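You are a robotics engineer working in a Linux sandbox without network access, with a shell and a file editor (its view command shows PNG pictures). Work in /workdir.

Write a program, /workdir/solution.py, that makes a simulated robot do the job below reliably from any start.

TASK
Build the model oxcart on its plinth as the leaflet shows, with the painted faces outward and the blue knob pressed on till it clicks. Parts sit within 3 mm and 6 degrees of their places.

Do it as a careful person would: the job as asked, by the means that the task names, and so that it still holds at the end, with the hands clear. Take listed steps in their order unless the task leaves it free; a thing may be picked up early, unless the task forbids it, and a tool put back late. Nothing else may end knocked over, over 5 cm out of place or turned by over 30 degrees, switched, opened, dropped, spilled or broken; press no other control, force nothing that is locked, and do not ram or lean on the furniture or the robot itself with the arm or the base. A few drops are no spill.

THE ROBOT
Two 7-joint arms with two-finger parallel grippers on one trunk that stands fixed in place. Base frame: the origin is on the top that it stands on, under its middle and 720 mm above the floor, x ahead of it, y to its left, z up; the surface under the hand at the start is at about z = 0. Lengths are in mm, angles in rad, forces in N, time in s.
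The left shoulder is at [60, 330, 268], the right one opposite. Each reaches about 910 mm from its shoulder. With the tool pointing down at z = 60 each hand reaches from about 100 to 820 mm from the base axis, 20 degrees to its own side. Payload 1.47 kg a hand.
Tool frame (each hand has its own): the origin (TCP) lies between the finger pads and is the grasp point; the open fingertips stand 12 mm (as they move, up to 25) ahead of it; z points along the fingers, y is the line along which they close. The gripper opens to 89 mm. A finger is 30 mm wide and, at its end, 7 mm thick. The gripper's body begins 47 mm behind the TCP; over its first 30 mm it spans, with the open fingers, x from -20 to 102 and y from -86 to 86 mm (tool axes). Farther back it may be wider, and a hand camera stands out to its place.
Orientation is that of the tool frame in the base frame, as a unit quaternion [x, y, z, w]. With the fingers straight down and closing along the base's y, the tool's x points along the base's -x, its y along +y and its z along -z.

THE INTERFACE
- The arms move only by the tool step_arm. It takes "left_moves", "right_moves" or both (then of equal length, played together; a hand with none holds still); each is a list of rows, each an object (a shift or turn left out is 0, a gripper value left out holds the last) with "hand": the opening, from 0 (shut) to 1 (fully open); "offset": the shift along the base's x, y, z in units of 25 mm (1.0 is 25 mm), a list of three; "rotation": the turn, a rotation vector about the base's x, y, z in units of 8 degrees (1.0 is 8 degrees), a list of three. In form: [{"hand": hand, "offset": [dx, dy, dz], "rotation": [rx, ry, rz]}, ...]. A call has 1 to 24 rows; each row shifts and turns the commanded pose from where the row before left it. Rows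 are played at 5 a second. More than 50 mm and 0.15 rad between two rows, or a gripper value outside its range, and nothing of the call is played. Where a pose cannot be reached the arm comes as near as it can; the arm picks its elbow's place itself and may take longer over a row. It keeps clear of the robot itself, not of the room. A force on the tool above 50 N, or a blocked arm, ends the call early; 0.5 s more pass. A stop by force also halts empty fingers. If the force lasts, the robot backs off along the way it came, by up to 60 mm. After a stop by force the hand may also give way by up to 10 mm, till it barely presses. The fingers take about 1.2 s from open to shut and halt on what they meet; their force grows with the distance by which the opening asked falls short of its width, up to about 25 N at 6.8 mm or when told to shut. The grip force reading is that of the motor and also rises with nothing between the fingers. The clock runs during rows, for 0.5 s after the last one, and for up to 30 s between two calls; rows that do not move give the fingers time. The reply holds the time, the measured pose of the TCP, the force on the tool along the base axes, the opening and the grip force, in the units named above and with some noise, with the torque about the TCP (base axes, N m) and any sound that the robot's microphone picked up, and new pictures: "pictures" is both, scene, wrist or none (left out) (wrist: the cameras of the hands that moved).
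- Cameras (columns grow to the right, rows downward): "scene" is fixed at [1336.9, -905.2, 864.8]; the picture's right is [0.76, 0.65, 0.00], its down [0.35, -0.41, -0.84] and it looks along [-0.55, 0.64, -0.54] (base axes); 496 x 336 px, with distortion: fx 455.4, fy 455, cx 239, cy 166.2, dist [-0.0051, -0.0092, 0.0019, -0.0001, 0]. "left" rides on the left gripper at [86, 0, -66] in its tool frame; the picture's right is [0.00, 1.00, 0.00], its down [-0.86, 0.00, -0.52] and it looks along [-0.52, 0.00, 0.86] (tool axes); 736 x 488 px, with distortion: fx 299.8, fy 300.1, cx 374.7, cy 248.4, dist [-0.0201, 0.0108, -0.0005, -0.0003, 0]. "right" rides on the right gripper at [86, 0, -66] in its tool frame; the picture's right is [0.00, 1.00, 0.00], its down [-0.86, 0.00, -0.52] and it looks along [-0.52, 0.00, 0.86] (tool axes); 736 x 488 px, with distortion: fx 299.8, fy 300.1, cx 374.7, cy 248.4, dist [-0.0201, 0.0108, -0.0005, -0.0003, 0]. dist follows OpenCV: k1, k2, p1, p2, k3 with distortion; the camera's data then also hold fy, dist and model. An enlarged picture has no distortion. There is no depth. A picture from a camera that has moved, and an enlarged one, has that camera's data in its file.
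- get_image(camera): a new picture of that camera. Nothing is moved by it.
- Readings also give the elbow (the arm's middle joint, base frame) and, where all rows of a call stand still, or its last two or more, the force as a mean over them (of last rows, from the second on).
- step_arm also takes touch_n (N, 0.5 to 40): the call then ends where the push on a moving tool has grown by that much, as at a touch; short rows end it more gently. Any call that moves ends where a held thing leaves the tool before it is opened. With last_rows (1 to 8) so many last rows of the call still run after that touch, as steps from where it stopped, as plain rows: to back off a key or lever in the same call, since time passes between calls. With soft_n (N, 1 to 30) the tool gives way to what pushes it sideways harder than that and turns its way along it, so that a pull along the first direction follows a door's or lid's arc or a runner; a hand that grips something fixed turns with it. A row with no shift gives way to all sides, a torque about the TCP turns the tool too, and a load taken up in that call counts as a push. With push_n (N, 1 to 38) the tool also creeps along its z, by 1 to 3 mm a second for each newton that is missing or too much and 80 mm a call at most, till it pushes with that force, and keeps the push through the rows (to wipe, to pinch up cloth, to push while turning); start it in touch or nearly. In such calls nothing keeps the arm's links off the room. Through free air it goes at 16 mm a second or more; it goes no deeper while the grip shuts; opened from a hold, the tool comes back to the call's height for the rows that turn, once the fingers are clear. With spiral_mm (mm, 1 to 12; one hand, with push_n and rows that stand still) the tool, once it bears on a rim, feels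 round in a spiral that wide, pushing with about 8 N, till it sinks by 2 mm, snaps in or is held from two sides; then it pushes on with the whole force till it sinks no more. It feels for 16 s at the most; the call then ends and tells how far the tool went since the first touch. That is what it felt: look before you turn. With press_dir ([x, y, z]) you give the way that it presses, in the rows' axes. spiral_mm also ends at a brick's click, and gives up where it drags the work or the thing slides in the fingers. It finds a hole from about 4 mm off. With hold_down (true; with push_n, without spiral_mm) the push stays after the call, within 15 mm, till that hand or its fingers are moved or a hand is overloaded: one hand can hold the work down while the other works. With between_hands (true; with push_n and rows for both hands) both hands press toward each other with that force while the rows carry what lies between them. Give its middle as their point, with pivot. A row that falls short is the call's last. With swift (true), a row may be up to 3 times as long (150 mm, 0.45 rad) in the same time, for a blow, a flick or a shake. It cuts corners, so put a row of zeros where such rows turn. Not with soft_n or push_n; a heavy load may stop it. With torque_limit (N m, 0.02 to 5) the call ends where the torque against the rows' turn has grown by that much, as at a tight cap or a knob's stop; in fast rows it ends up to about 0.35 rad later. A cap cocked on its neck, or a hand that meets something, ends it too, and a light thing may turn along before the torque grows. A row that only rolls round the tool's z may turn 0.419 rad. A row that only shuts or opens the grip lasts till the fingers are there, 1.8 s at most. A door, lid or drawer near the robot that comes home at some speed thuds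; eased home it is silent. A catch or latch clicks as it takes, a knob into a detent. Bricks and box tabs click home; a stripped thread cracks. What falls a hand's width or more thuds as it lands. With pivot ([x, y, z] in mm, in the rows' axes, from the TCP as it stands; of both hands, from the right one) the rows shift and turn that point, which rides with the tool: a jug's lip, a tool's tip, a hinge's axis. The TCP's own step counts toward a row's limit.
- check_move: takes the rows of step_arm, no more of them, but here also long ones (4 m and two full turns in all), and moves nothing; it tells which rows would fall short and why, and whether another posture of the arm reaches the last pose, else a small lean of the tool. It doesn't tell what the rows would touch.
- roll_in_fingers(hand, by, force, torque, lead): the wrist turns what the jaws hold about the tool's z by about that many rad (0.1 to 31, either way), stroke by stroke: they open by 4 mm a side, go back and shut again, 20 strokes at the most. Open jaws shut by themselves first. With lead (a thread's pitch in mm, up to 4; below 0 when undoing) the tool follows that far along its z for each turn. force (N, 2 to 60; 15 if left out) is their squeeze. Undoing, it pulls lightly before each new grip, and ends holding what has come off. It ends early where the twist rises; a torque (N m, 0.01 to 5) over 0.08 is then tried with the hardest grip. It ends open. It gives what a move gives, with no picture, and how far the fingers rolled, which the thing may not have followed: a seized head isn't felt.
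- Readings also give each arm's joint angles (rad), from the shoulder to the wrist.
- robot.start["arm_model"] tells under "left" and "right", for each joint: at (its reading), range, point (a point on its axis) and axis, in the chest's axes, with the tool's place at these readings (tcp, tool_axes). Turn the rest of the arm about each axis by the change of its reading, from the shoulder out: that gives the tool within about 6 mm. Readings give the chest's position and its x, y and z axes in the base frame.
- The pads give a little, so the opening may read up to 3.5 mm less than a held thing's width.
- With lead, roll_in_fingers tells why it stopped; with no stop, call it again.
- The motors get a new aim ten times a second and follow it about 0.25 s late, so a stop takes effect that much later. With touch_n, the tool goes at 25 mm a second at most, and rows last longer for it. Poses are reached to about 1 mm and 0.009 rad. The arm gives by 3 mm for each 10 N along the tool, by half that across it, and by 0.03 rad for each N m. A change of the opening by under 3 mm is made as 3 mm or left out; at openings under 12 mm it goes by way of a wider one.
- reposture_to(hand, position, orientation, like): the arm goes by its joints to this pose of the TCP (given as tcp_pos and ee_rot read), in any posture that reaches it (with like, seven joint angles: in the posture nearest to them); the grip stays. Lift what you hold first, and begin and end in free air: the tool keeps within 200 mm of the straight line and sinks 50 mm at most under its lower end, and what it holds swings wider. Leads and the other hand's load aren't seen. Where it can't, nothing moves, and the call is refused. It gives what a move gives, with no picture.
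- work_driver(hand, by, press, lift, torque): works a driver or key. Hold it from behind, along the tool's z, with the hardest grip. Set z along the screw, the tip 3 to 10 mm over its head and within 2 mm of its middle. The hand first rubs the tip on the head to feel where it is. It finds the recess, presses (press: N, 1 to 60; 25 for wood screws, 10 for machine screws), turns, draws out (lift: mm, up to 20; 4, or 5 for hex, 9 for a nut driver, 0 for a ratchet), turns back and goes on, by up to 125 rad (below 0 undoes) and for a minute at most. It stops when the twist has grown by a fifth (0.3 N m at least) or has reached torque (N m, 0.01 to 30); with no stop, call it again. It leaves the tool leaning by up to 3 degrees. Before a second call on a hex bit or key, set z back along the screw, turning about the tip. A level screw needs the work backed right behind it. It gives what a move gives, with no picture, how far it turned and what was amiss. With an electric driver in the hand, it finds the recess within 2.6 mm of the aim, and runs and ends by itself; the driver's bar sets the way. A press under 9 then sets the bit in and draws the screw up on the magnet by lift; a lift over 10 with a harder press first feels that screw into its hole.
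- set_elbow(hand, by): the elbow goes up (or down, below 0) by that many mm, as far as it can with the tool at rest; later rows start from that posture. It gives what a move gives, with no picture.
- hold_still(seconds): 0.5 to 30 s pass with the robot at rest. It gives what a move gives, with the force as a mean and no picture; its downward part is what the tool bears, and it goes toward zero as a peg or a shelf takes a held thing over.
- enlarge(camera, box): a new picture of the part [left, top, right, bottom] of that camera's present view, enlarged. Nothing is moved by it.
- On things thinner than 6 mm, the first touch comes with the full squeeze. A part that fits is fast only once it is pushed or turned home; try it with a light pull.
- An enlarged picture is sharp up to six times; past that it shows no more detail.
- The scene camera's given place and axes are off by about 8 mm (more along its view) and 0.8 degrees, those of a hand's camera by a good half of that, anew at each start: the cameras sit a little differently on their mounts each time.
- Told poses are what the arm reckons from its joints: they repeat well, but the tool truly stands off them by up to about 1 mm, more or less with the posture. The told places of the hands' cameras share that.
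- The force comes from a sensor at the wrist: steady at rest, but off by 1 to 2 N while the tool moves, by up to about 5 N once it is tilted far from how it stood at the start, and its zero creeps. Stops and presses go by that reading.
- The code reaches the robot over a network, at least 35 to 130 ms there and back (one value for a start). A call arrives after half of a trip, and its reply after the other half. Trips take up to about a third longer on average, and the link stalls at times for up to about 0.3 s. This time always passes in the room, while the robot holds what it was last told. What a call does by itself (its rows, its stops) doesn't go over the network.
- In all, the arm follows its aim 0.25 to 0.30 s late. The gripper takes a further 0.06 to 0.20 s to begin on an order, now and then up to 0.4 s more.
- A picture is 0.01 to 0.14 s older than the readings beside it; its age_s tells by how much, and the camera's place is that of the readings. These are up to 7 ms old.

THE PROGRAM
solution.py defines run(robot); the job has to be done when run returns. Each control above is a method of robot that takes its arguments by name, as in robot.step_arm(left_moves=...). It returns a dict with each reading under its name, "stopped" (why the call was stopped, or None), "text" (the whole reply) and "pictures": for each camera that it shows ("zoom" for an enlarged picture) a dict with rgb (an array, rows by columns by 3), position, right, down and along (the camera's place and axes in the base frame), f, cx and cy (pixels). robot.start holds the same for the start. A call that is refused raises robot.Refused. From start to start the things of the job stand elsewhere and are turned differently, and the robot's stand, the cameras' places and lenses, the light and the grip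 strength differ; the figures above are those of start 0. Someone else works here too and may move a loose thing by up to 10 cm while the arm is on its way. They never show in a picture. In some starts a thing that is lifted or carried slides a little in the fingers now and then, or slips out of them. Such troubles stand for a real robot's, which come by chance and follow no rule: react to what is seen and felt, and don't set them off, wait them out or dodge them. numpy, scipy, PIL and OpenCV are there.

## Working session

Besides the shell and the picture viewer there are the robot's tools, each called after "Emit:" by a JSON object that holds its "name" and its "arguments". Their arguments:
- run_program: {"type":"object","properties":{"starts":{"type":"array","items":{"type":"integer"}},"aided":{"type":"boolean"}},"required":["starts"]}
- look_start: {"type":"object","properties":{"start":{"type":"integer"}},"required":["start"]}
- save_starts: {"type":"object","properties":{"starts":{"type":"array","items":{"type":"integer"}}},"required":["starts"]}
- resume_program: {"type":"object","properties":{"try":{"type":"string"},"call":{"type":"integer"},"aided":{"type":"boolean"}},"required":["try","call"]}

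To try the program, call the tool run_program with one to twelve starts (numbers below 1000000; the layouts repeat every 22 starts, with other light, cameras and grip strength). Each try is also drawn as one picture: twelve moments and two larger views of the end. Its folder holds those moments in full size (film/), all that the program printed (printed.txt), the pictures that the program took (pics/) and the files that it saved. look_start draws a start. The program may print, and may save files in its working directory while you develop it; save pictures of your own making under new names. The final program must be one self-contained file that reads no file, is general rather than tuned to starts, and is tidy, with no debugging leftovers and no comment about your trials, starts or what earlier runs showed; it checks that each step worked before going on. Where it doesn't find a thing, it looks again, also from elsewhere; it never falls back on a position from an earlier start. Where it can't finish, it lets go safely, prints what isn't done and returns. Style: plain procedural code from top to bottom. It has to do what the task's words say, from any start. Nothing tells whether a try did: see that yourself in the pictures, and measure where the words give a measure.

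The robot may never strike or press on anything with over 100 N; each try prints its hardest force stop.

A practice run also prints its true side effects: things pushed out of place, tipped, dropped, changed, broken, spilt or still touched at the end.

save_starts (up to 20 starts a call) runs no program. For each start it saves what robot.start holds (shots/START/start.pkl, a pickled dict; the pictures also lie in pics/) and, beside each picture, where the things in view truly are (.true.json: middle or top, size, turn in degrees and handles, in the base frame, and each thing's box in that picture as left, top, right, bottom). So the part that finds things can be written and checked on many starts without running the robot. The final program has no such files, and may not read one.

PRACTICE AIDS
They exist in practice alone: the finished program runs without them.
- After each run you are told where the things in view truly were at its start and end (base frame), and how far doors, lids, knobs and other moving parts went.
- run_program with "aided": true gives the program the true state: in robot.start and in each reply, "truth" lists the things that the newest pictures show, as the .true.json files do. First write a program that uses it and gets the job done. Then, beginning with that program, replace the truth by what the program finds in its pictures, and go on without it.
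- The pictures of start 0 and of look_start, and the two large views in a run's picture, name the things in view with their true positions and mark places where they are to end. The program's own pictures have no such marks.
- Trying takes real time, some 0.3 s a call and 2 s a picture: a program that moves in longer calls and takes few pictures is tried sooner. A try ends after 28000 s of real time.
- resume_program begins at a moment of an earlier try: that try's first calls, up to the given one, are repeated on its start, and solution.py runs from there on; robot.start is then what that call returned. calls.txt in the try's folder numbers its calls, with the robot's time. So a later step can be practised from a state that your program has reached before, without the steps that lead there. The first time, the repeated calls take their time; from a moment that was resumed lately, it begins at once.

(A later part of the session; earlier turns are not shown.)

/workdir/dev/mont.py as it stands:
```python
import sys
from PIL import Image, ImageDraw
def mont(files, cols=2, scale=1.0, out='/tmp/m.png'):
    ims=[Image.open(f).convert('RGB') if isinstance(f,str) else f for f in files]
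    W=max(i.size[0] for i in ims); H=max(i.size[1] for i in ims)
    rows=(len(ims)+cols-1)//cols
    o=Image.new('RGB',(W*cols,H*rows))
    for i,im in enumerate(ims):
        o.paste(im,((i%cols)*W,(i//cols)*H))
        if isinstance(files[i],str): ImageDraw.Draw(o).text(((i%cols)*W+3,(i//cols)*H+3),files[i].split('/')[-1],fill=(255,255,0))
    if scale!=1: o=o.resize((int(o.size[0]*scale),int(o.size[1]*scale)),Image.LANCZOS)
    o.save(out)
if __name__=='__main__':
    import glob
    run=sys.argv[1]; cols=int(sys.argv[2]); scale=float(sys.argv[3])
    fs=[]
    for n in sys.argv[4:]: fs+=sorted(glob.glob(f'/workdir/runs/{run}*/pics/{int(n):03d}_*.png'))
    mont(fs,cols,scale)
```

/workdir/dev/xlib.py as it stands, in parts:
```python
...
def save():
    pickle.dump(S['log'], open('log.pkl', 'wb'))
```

View /tmp/m1.png

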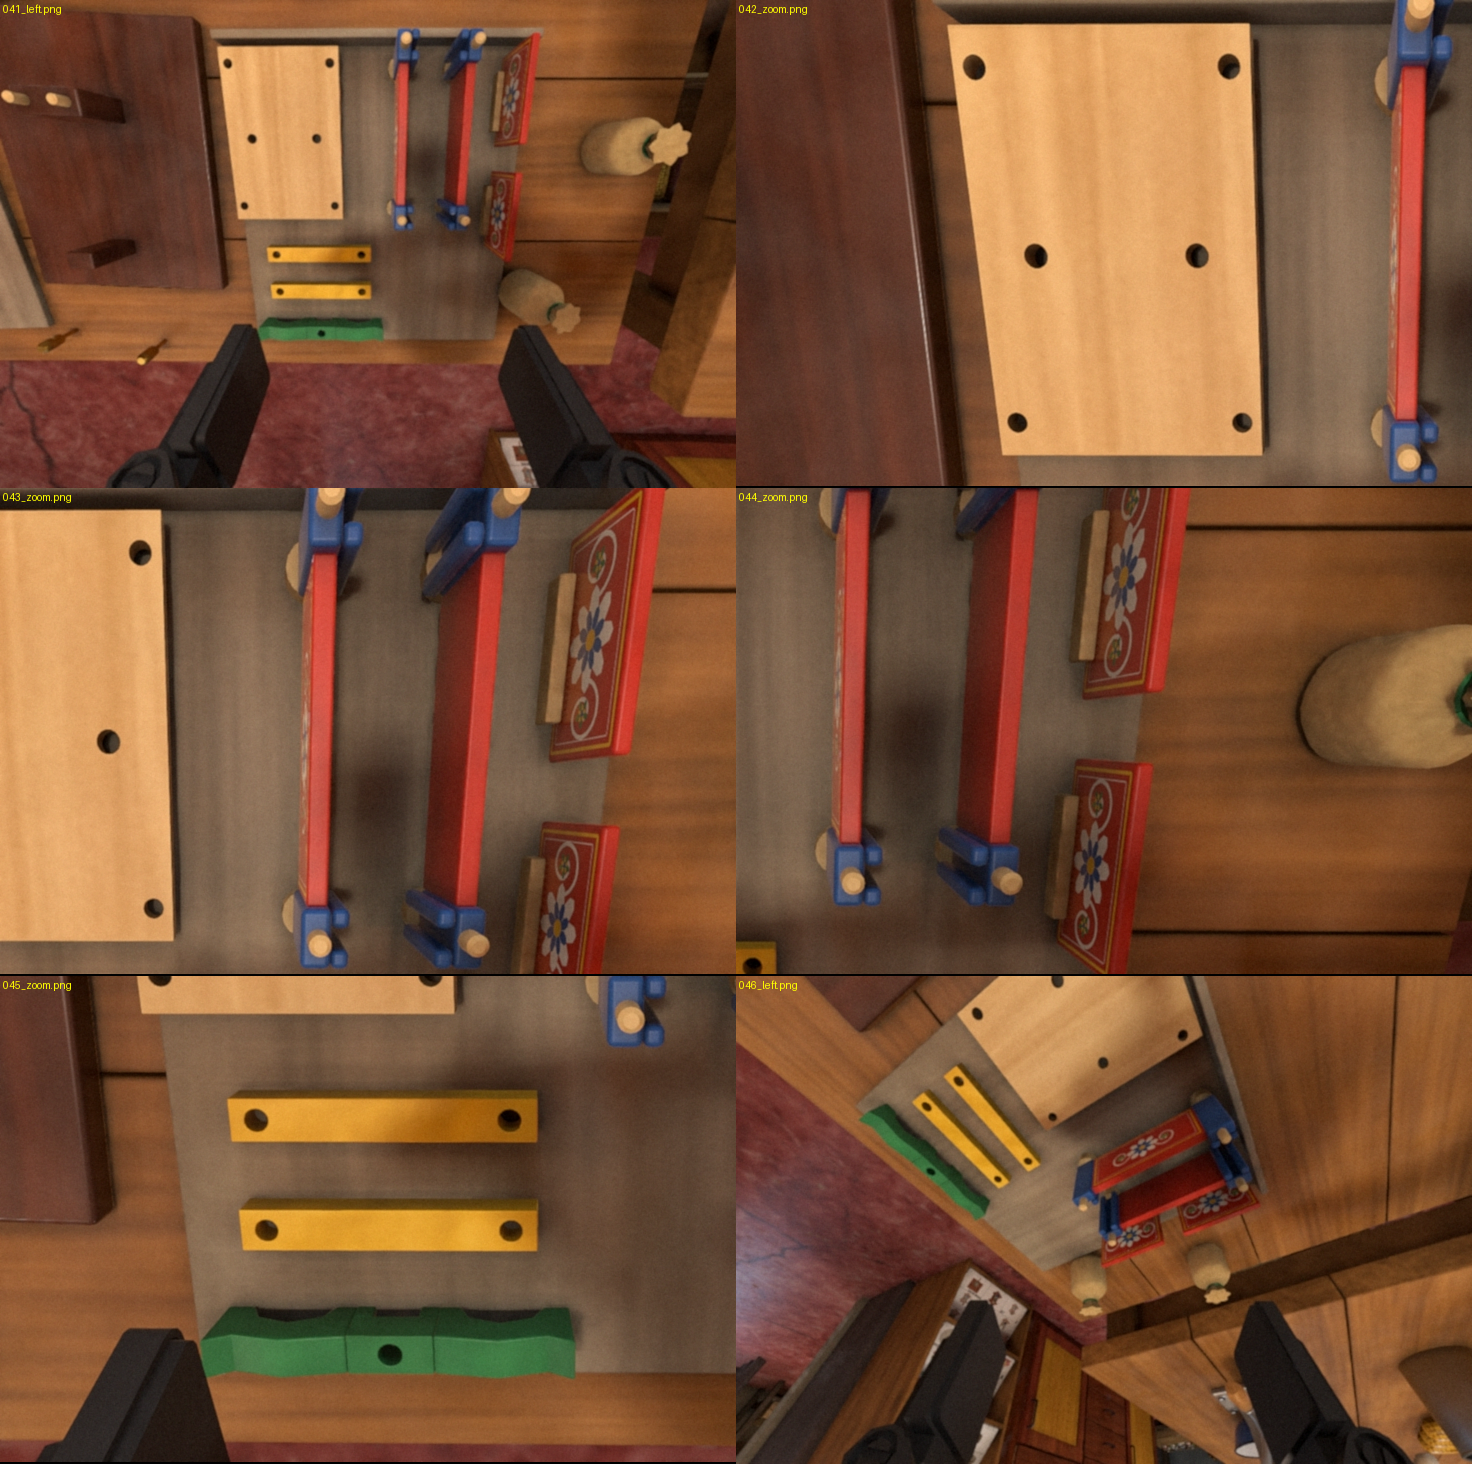

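View /tmp/m2.png

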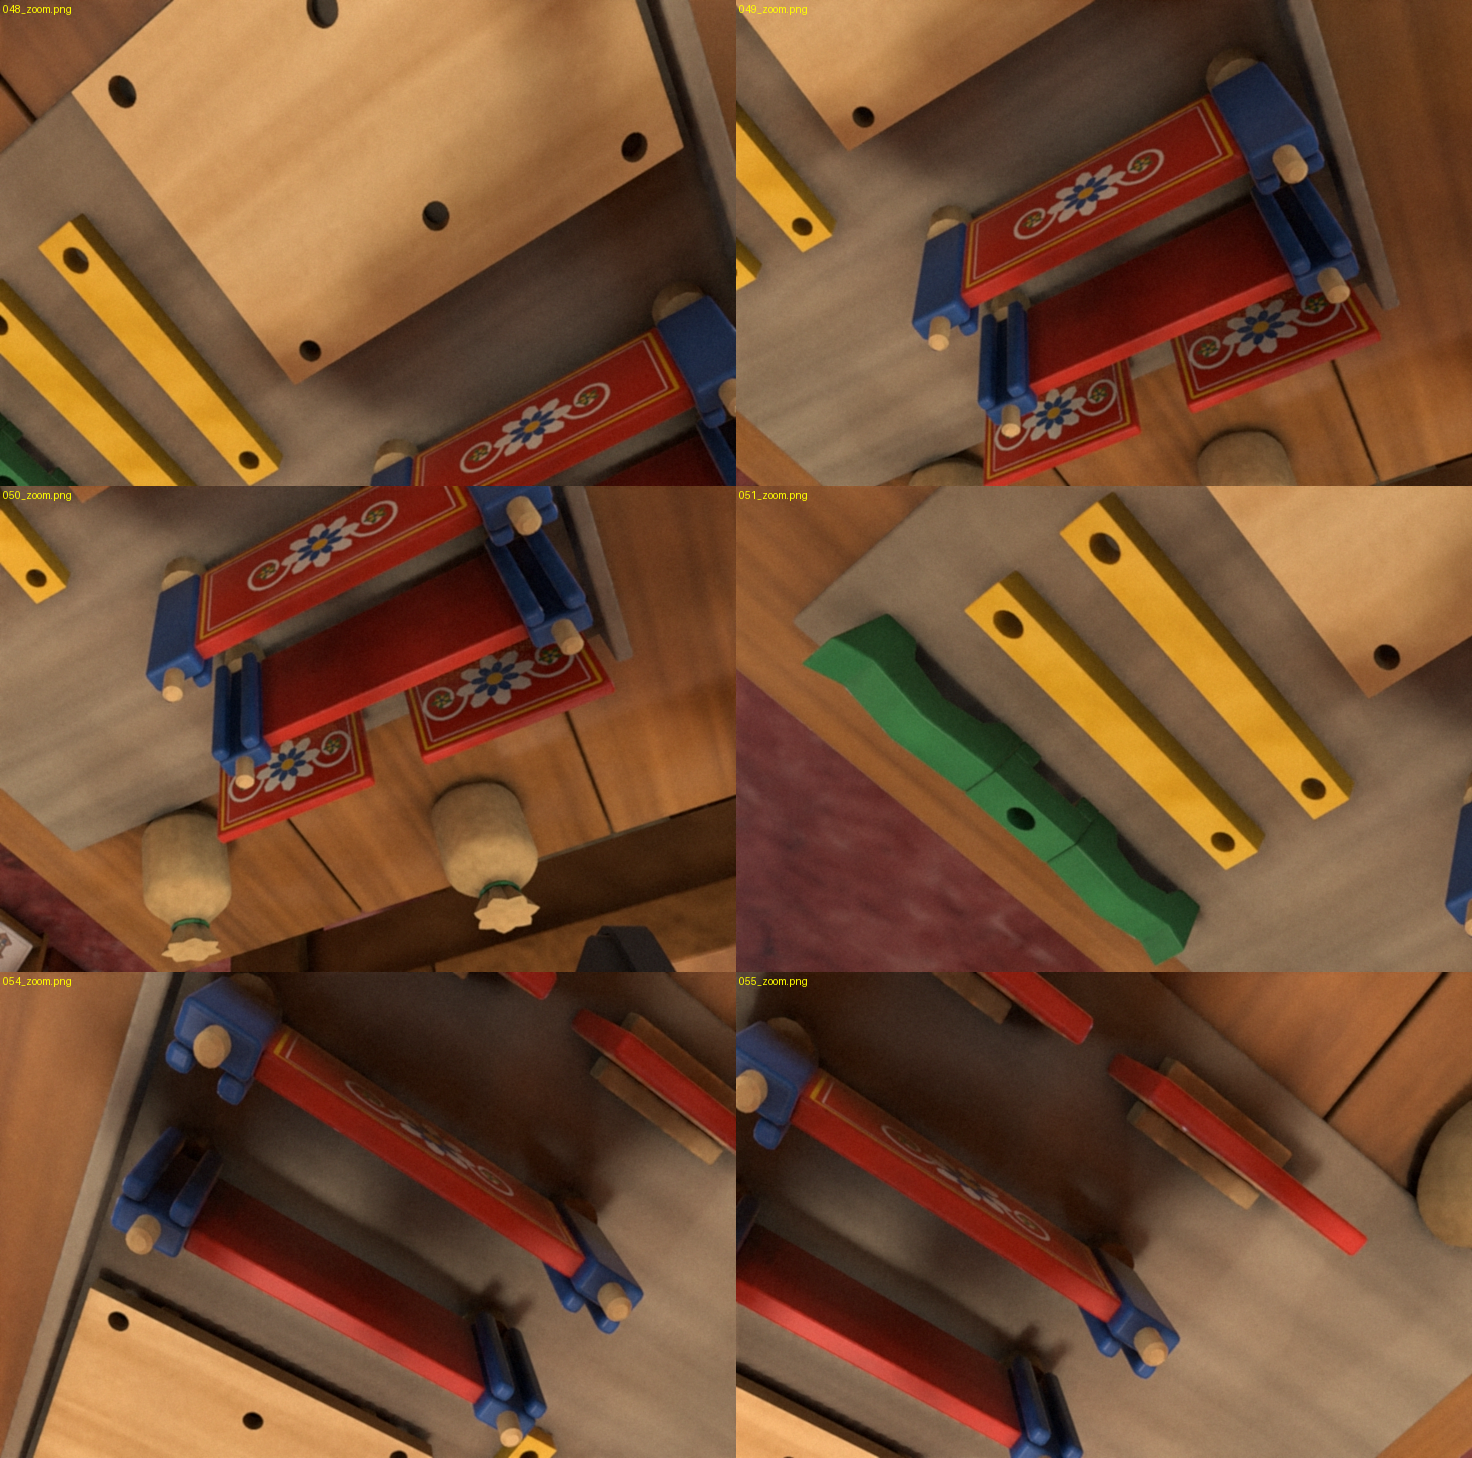

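```bash
cd /workdir; cat > dev/truth.py <<'EOF'
import json,glob,pickle,numpy as np
def truth(i):
    T={}
    for f in glob.glob(f'/workdir/shots/{i}/pics/*.true.json'):
        for t in json.load(open(f))['things']:
            T[(t['name'],tuple(t['centre']))]=t
    return [T[k] for k in sorted(T)]
if __name__=='__main__':
  for i in range(20):
    s=pickle.load(open(f'/workdir/shots/{i}/start.pkl','rb'))
    print('==',i,s['left_tcp_pos'],s['right_tcp_pos'],s['chest position'],[round(s['pictures'][c]['f']) for c in ('scene','left','right')], s['pictures']['scene']['position'])
    line=''
    for t in truth(i):
        c=t['centre']
        line+=f"{t['name'].split()[-1]}({c[0]:.0f},{c[1]:.0f},{c[2]:.0f},y{t['yaw']:.0f}"+(f",T{t['tilt']}" if t['tilt'] not in (0,) and 'wheel' not in t['name'] else '')+") "
    print(line)
EOF
python3 dev/truth.py
```

```text
== 0 [416.2, 263.2, 321.9] [460.8, -41.6, 342.2] [-0.2, -0.2, 268.2] [455, 300, 300] [1336.9 -905.2  864.8]
linchpin(664,-118,21,y-145) linchpin(678,-12,21,y-22) floor(447,161,21,y90) plinth(472,-18,37,y88) yoke(648,186,20,y90) sack(454,473,37,y-59) sack(603,411,40,y-154,T13) side(450,268,50,y-90) side(450,313,50,y90) gate(414,363,37,y-180) gate(514,364,37,y-180) wheel(507,-202,63,y2) wheel(513,-373,63,y-178) chassis(488,-289,40,y92) bar(561,186,14,y90) bar(603,186,14,y90) 
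== 1 [340.3, 193.7, 338.2] [441.5, -137.5, 292.7] [-0.1, -0.1, 268.0] [351, 300, 300] [920.7 690.1 767.8]
linchpin(652,-228,29,y-172) linchpin(654,-14,21,y-42) floor(437,130,21,y90) plinth(490,-78,37,y92) yoke(652,184,20,y-93) sack(257,363,37,y76) sack(451,398,37,y-169) side(440,238,50,y-90) side(440,282,50,y90) gate(405,333,37,y180) gate(505,333,37,y180) wheel(493,-441,63,y176) wheel(505,-270,63,y-4) chassis(477,-354,40,y86) bar(321,264,6,y82) bar(670,411,6,y-69) 
== 2 [384.1, 258.1, 348.5] [460.7, -47.1, 261.6] [-0.1, -0.1, 268.0] [414, 300, 300] [ 886.4 -817.5 1261.1]
linchpin(534,-498,21,y126) linchpin(641,-414,29,y-101) floor(426,125,21,y87) plinth(482,-70,37,y90) yoke(323,420,12,y16) sack(599,432,37,y118) sack(625,75,45,y-93) side(434,233,50,y-93) side(436,277,50,y87) gate(404,330,37,y177) gate(504,325,37,y177) wheel(496,-437,63,y177) wheel(506,-267,63,y-3) chassis(479,-351,40,y87) bar(541,145,14,y87) bar(648,187,14,y79) 
== 3 [392.9, 244.5, 292.0] [440.7, -142.1, 279.6] [-0.1, 0.1, 268.0] [359, 300, 300] [1121.7 -676.6  734.6]
linchpin(576,-463,29,y-163) linchpin(632,-518,21,y-53) floor(428,123,21,y89) plinth(512,-65,37,y-90) yoke(497,432,12,y-11) sack(644,234,45,y177) sack(666,382,37,y-29) side(433,231,50,y-91) side(434,275,50,y89) gate(400,327,37,y179) gate(500,325,37,y179) wheel(486,-244,63,y1) wheel(488,-415,63,y-179) chassis(465,-330,40,y91) bar(542,146,14,y89) bar(584,145,14,y89) 
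== 4 [499.2, 380.9, 301.4] [387.0, -60.6, 338.5] [0.1, -0.1, 268.1] [322, 300, 300] [ 926.6 -728.7  846.1]
linchpin(620,-469,21,y-67) linchpin(702,-374,21,y-11) floor(437,180,21,y90) plinth(490,-15,37,y90) yoke(689,339,12,y100) sack(302,448,37,y171) sack(534,457,37,y92) side(440,288,50,y-90) side(440,332,50,y90) gate(405,383,37,y-180) gate(505,383,37,y-180) wheel(507,-356,63,y180) wheel(508,-185,63,y0) chassis(485,-271,40,y90) bar(325,86,6,y82) bar(682,161,6,y91) 
== 5 [401.7, 229.5, 336.2] [426.6, -178.8, 279.8] [0.0, -0.1, 267.9] [455, 300, 300] [1211.4  671.3 1147.2]
linchpin(401,-189,21,y-135) linchpin(592,-498,21,y-155) floor(437,130,21,y90) plinth(469,-59,37,y92) yoke(659,-44,12,y-76) sack(556,430,37,y-81) sack(632,350,45,y7) side(440,238,50,y-90) side(440,282,50,y90) gate(405,333,37,y180) gate(505,333,37,y180) wheel(508,-431,63,y180) wheel(508,-260,63,y0) chassis(485,-345,40,y90) bar(551,155,14,y90) bar(593,155,14,y90) 
== 6 [399.0, 234.5, 313.8] [440.0, -145.2, 288.1] [0.0, -0.0, 268.0] [360, 300, 300] [1035.9 -558.8  898.4]
linchpin(687,-317,21,y50) linchpin(691,-122,21,y-95) floor(437,130,21,y90) plinth(461,-70,37,y92) yoke(675,65,12,y76) sack(505,422,37,y52) sack(558,264,45,y92) side(440,238,50,y-90) side(440,282,50,y90) gate(405,333,37,y180) gate(505,333,37,y180) wheel(508,-259,63,y0) wheel(509,-430,63,y-180) chassis(486,-344,40,y90) bar(551,155,14,y90) bar(694,307,6,y-94) 
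== 7 [357.5, 294.1, 322.8] [390.1, -33.7, 297.8] [-0.1, 0.1, 268.0] [415, 300, 300] [1141.7 -525.1  823. ]
linchpin(493,-150,9,y169,T98) linchpin(694,-25,21,y-52) floor(437,180,21,y90) plinth(476,-12,37,y84) yoke(640,243,20,y8) sack(319,389,37,y-168) sack(685,345,37,y-162) side(440,288,50,y-90) side(440,332,50,y90) gate(405,383,37,y180) gate(505,383,37,y180) wheel(504,-390,63,y175) wheel(519,-220,63,y-5) chassis(490,-303,40,y85) bar(375,462,6,y-166) bar(536,450,6,y-18) 
== 8 [412.7, 339.5, 267.2] [461.7, -36.4, 358.5] [-0.1, -0.1, 267.9] [410, 300, 300] [1183.6 -597.9  764.5]
linchpin(498,-493,21,y67) linchpin(621,-240,29,y-67) floor(425,112,21,y89) plinth(486,-81,37,y90) yoke(457,414,12,y-30) sack(636,256,45,y-129) sack(656,433,37,y84) side(431,220,50,y-91) side(432,264,50,y89) gate(398,316,37,y179) gate(498,313,37,y179) wheel(485,-434,63,y177) wheel(494,-263,63,y-3) chassis(467,-348,40,y87) bar(540,134,14,y89) bar(607,130,14,y63) 
== 9 [460.9, 199.2, 281.3] [439.3, -146.5, 271.2] [0.0, 0.1, 268.0] [455, 300, 300] [ 1229.4 -1211.8  1312. ]
linchpin(490,-518,21,y104) linchpin(685,-211,21,y-34) floor(422,124,21,y88) plinth(470,-89,37,y90) yoke(685,167,8,y105,T90) sack(356,410,37,y32) sack(626,399,23,y2,T90) side(429,232,50,y-92) side(430,276,50,y88) gate(397,328,37,y178) gate(497,325,37,y178) wheel(508,-431,63,y180) wheel(508,-260,63,y0) chassis(485,-345,40,y90) bar(579,144,14,y88) bar(626,266,14,y6) 
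== 10 [426.2, 322.3, 269.8] [458.6, -60.0, 263.2] [-0.1, 0.1, 268.0] [332, 300, 300] [ 884.9 -550.1  889.5]
linchpin(651,-90,21,y-96) linchpin(679,-171,21,y109) floor(437,130,21,y90) plinth(477,-85,37,y91) yoke(588,437,12,y171) sack(455,433,37,y-57) sack(651,155,45,y-14) side(440,238,50,y-90) side(440,282,50,y90) gate(405,333,37,y-180) gate(505,333,37,y-180) wheel(506,-440,63,y177) wheel(516,-269,63,y-3) chassis(489,-353,40,y87) bar(551,155,14,y90) bar(646,61,6,y-178) 
== 11 [422.0, 190.7, 276.4] [439.9, -143.6, 273.9] [-0.1, 0.0, 268.0] [270, 300, 300] [ 887.7 -541.7 1024.9]
linchpin(470,-503,21,y50) linchpin(661,-500,21,y29) floor(437,130,21,y90) plinth(476,-54,37,y85) yoke(640,121,20,y-150) sack(306,285,37,y176) sack(651,424,37,y-54) side(440,238,50,y-90) side(440,282,50,y90) gate(405,333,37,y180) gate(505,333,37,y180) wheel(508,-431,63,y180) wheel(508,-260,63,y0) chassis(485,-345,40,y90) bar(350,412,6,y-34) bar(506,427,6,y-30) 
== 12 [452.5, 309.3, 257.2] [389.7, -37.9, 283.3] [0.1, -0.1, 268.1] [403, 300, 300] [1147.5  460.1  786.2]
linchpin(663,-456,21,y-79) linchpin(690,-86,21,y-91) floor(432,177,21,y91) plinth(475,-26,37,y89) yoke(652,212,20,y80) sack(560,320,45,y91) sack(636,405,45,y62) side(432,330,50,y91) side(433,285,50,y-89) gate(397,380,37,y-179) gate(497,381,37,y-179) wheel(508,-381,63,y180) wheel(508,-210,63,y0) chassis(485,-295,40,y90) bar(550,155,14,y95) bar(588,205,14,y91) 
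== 13 [409.7, 215.6, 325.0] [445.0, -125.3, 245.5] [0.0, 0.0, 267.9] [403, 300, 300] [999.3 447.8 961.1]
linchpin(613,-324,29,y-31) linchpin(668,-128,21,y-9) floor(443,178,21,y90) plinth(468,-18,37,y-89) yoke(668,13,12,y109) sack(564,481,37,y61) sack(639,234,45,y-89) side(447,285,50,y-90) side(447,330,50,y90) gate(413,381,37,y180) gate(513,380,37,y180) wheel(490,-399,63,y174) wheel(507,-229,63,y-6) chassis(476,-312,40,y84) bar(461,469,6,y53) bar(580,178,14,y97) 
== 14 [413.2, 208.6, 278.8] [381.0, -90.6, 352.6] [0.0, 0.1, 268.2] [391, 300, 300] [ 955.2 -625.   782.8]
linchpin(456,-509,21,y-2) linchpin(509,-211,29,y-90) floor(437,130,21,y90) plinth(479,-61,37,y85) yoke(670,189,19,y59,T9) sack(248,330,37,y-111) sack(572,184,45,y64) side(440,238,50,y-90) side(440,282,50,y90) gate(405,333,37,y180) gate(505,333,37,y-180) wheel(514,-251,63,y1) wheel(517,-422,63,y-179) chassis(493,-337,40,y91) bar(558,408,6,y27) bar(641,333,14,y-176) 
== 15 [390.6, 347.8, 318.7] [461.2, -38.3, 338.1] [-0.0, -0.1, 268.0] [302, 300, 300] [ 921.9 -599.6  901.7]
linchpin(329,-134,21,y86) linchpin(692,-279,21,y-150) floor(437,180,21,y90) plinth(485,3,37,y92) yoke(611,242,20,y-103) sack(290,335,37,y-108) sack(646,462,37,y74) side(440,288,50,y-90) side(440,332,50,y90) gate(405,383,37,y180) gate(505,383,37,y180) wheel(508,-381,63,y180) wheel(508,-210,63,y0) chassis(485,-295,40,y90) bar(551,205,14,y90) bar(680,140,6,y-88) 
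== 16 [408.7, 217.4, 263.6] [426.3, -180.7, 302.6] [0.1, 0.1, 267.9] [337, 300, 300] [824.2 764.1 774. ]
linchpin(622,-525,21,y-5) linchpin(688,-317,21,y-30) floor(437,130,21,y90) plinth(480,-66,37,y86) yoke(638,155,20,y90) sack(307,411,37,y-179) sack(659,407,37,y-173) side(440,238,50,y-90) side(440,282,50,y90) gate(405,333,37,y180) gate(505,333,37,y180) wheel(503,-430,63,y178) wheel(508,-260,63,y-2) chassis(483,-344,40,y88) bar(551,155,14,y90) bar(592,343,14,y80) 
== 17 [414.1, 206.6, 308.6] [445.6, -124.1, 280.5] [0.0, 0.2, 268.1] [294, 300, 300] [1044.9 -431.7  942.9]
linchpin(351,-142,21,y-177) linchpin(640,-426,29,y-31) floor(437,180,21,y90) plinth(490,-15,37,y90) yoke(655,141,20,y100) sack(438,472,37,y-145) sack(637,319,45,y-155) side(440,288,50,y-90) side(440,332,50,y90) gate(405,383,37,y180) gate(505,383,37,y180) wheel(503,-385,63,y179) wheel(505,-214,63,y-1) chassis(482,-299,40,y89) bar(549,163,14,y-93) bar(674,-21,6,y-79) 
== 18 [376.1, 269.4, 333.0] [390.6, -28.5, 321.8] [0.3, 0.0, 268.0] [402, 300, 300] [906.4 756.9 751.4]
linchpin(448,-175,29,y176) linchpin(509,-184,29,y-99) floor(437,180,21,y90) plinth(492,-24,37,y90) yoke(489,469,12,y-45) sack(632,296,45,y96) sack(636,210,45,y-166) side(440,288,50,y-90) side(440,332,50,y90) gate(405,383,37,y180) gate(505,383,37,y180) wheel(494,-398,63,y172) wheel(518,-229,63,y-8) chassis(484,-311,40,y82) bar(551,205,14,y90) bar(643,133,14,y153) 
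== 19 [409.1, 299.0, 278.0] [452.5, -96.1, 255.7] [0.0, -0.0, 268.0] [392, 300, 300] [1056.5 -591.8  668.7]
linchpin(597,-148,9,y-18,T68) linchpin(675,32,21,y-157) floor(437,180,21,y90) plinth(477,-12,37,y94) yoke(697,179,12,y-87) sack(493,473,37,y-106) sack(587,488,37,y-159) side(440,288,50,y-90) side(440,332,50,y90) gate(405,383,37,y180) gate(505,383,37,y180) wheel(499,-219,63,y2) wheel(506,-390,63,y-178) chassis(480,-306,40,y92) bar(552,166,14,y81) bar(644,222,14,y77) 
```

```bash
cd /workdir/dev; cat > ba.py <<'EOF'
import numpy as np, cv2, pickle, sys
from scipy.spatial.transform import Rotation as Rot
from scipy.optimize import least_squares
from scipy.sparse import lil_matrix
np.set_printoptions(precision=3, suppress=True, linewidth=160)
def load(run):
    import glob
    L=pickle.load(open(glob.glob(f'/workdir/runs/{run}*/log.pkl')[0],'rb'))
    V=[]
    for i,l in enumerate(L):
        for c,p in l['pics'].items():
            if c=='scene': continue
            h=l.get('cam',c)
            if h=='zoom': continue
            V.append(dict(hand=h,zoom=c=='zoom',rgb=p['rgb'],p=np.array(p['position']),R=Rot.from_matrix(np.array([p['right'],p['down'],p['along']]).T).as_matrix(),
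              K=np.array([[p['f'],0,p['cx']],[0,p.get('fy',p['f']),p['cy']],[0,0,1]]),dist=np.array(p.get('dist',np.zeros(5))),tool=l[h],i=i))
    return V
def rays(v,uv):
    n=cv2.undistortPoints(np.asarray(uv,float).reshape(-1,1,2),v['K'],v['dist']).reshape(-1,2)
    return np.c_[n,np.ones(len(n))]
def feats(v):
    g=cv2.cvtColor(v['rgb'],cv2.COLOR_RGB2GRAY)
    k,d=cv2.SIFT_create(nfeatures=2500,contrastThreshold=0.015,enable_precise_upscale=True).detectAndCompute(g,None)
    v['uv']=np.array([a.pt for a in k]); v['des']=d; v['n']=rays(v,v['uv'])
def match(a,b):
    m=cv2.BFMatcher().knnMatch(a['des'],b['des'],k=2)
    ij=np.array([(x.queryIdx,x.trainIdx) for x,y in m if x.distance<0.75*y.distance]).reshape(-1,2)
    da=a['n'][ij[:,0]]@a['R'].T; db=b['n'][ij[:,1]]@b['R'].T
    t=b['p']-a['p']; c=np.cross(da,db); cn=np.linalg.norm(c,axis=1)
    s=np.einsum('ij,ij->i',np.cross(t,db),c)/cn**2; u=np.einsum('ij,ij->i',np.cross(t,da),c)/cn**2
    gap=np.abs(c@t)/cn
    ok=(s>100)&(u>100)&(s<1500)&(gap<12+0.02*s)
    return ij[ok]
def corr(v,x,dv=None):
    R=v['R']@Rot.from_rotvec(x[3:6]/1000).as_matrix(); p=v['p']+v['R']@x[:3]
    if dv is not None:
        R=Rot.from_rotvec(dv[3:]/1000).as_matrix()@R; p=p+dv[:3]
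    return p,R
def calib(V,free=True,sp=0.4,sr=0.8):
    for v in V: feats(v)
    M=[]
    for i in range(len(V)):
        for j in range(i):
            if np.linalg.norm(V[i]['p']-V[j]['p'])<20: continue
            ij=match(V[i],V[j])
            if len(ij)>8: M.append((i,j,V[i]['n'][ij[:,0]],V[j]['n'][ij[:,1]]))
    print('pairs',[(i,j,len(a)) for i,j,a,b in M])
    def res(x):
        C=[corr(v,x,x[6+6*k:12+6*k] if len(x)>6 else None) for k,v in enumerate(V)]
        out=[]
        for i,j,a,b in M:
            da=a@C[i][1].T; db=b@C[j][1].T; t=C[j][0]-C[i][0]
            la=np.cross(t,db)@C[i][1]; lb=np.cross(t,da)@C[j][1]
            e=np.cross(da,db)@t
            out.append(300*e/np.sqrt((la[:,:2]**2).sum(1)+(lb[:,:2]**2).sum(1)))
        return np.concatenate(out)
    x=np.zeros(6)
    for s in (3,1,0.4): x=least_squares(res,x,loss='cauchy',f_scale=s).x
    r=res(x); print('rigid',x,'med',np.median(np.abs(r)),len(r))
    if free:
        x=np.r_[x,np.zeros(6*len(V))]
        sg=np.tile([sp]*3+[sr]*3,len(V))
        for it in range(4):
            r=res(x); w=1/np.sqrt(1+(r/0.3)**2)/0.3
            x=least_squares(lambda x:np.r_[res(x)*w,x[6:]/sg],x,max_nfev=5).x
        r=res(x); print('free',x[:6],'med',np.median(np.abs(r))); print(x[6:].reshape(-1,6))
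    return x
if __name__=='__main__':
    V=load(sys.argv[1])
    for h in ('right','left'):
        W=[v for v in V if v['hand']==h and not v['zoom']]
        x=calib(W)
        np.save(f'/tmp/cal_{sys.argv[1]}_{h}.npy',x)
EOF
time python3 ba.py 003
```

```text
pairs [(1, 0, 207), (2, 0, 58), (2, 1, 74), (3, 0, 92), (3, 1, 102), (3, 2, 23), (4, 0, 131), (4, 1, 102), (4, 2, 78), (4, 3, 71), (5, 0, 59), (5, 1, 53), (5, 2, 318), (5, 3, 19), (5, 4, 67), (6, 0, 59), (6, 1, 43), (6, 2, 237), (6, 3, 29), (6, 4, 50), (7, 0, 42), (7, 1, 40), (7, 2, 222), (7, 3, 24), (7, 4, 53), (8, 0, 23), (8, 1, 22), (8, 2, 58), (8, 3, 16), (8, 4, 11), (8, 5, 55), (8, 6, 47), (8, 7, 51), (9, 0, 130), (9, 1, 135), (9, 2, 44), (9, 3, 27), (9, 4, 18), (9, 5, 23), (9, 6, 23), (9, 7, 25), (9, 8, 58), (10, 0, 97), (10, 1, 19), (10, 2, 9), (10, 3, 58), (10, 4, 14), (10, 7, 11), (10, 8, 13), (10, 9, 36)]
rigid [  1.842  -3.863   3.432   4.683  -6.998 -12.54 ] med 0.28426144625326055 3276
free [  1.872  -3.568   1.596   4.064  -7.405 -11.89 ] med 0.21671677395432587
[[ 0.311  0.339  0.029 -0.021 -0.12  -0.137]
 [ 0.12  -0.032 -0.112 -0.36   0.345  0.189]
 [ 0.003 -0.157 -0.179  0.349 -0.42   0.159]
 [-0.204  0.202  0.25  -0.255  0.006 -0.057]
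 [ 0.271  0.036 -0.083  0.356 -0.43   0.28 ]
 [-0.038 -0.024  0.053  0.034 -0.441 -0.628]
 [-0.089  0.078  0.362 -0.446 -0.199  0.325]
 [-0.1   -0.346  0.245 -0.244  0.051 -0.274]
 [ 0.031  0.094 -0.196  0.249  0.946  0.102]
 [-0.087 -0.094 -0.242  0.068  0.452  0.457]
 [-0.218 -0.096 -0.127 -0.097 -0.329 -0.125]]
pairs [(1, 0, 85), (2, 0, 41), (2, 1, 23), (3, 0, 53), (3, 1, 29), (3, 2, 11), (4, 0, 55), (4, 1, 23), (4, 2, 15)]
rigid [-3.21  -4.308 -1.004 -2.958 -3.549 -3.866] med 0.34426169646349053 335
free [-2.834 -4.365  0.006 -2.264 -5.227 -2.514] med 0.2913621226632386
[[ 0.07   0.041  0.052  0.152 -0.323  0.509]
 [-0.07  -0.195 -0.195 -0.345  0.191 -0.272]
 [-0.045  0.034 -0.056 -0.032  0.092  0.187]
 [-0.005  0.084  0.136 -0.042 -0.407 -0.121]
 [ 0.051  0.036  0.062  0.147  0.364 -0.199]]
real	0m11.068s
user	0m15.040s
sys	0m0.542s
```

```bash
cd /workdir/dev; python3 -c "
from mont import mont
from PIL import Image
for k,(a,b) in enumerate([(1,10),(10,20)]):
    fs=[]
    for i in range(a,b):
        fs+=[Image.open(f'/workdir/shots/{i}/pics/000_right.png').crop((0,0,736,350))]
    mont(fs,2,1,f'/tmp/m{k}.png')
"
```

```text
(no output)
```

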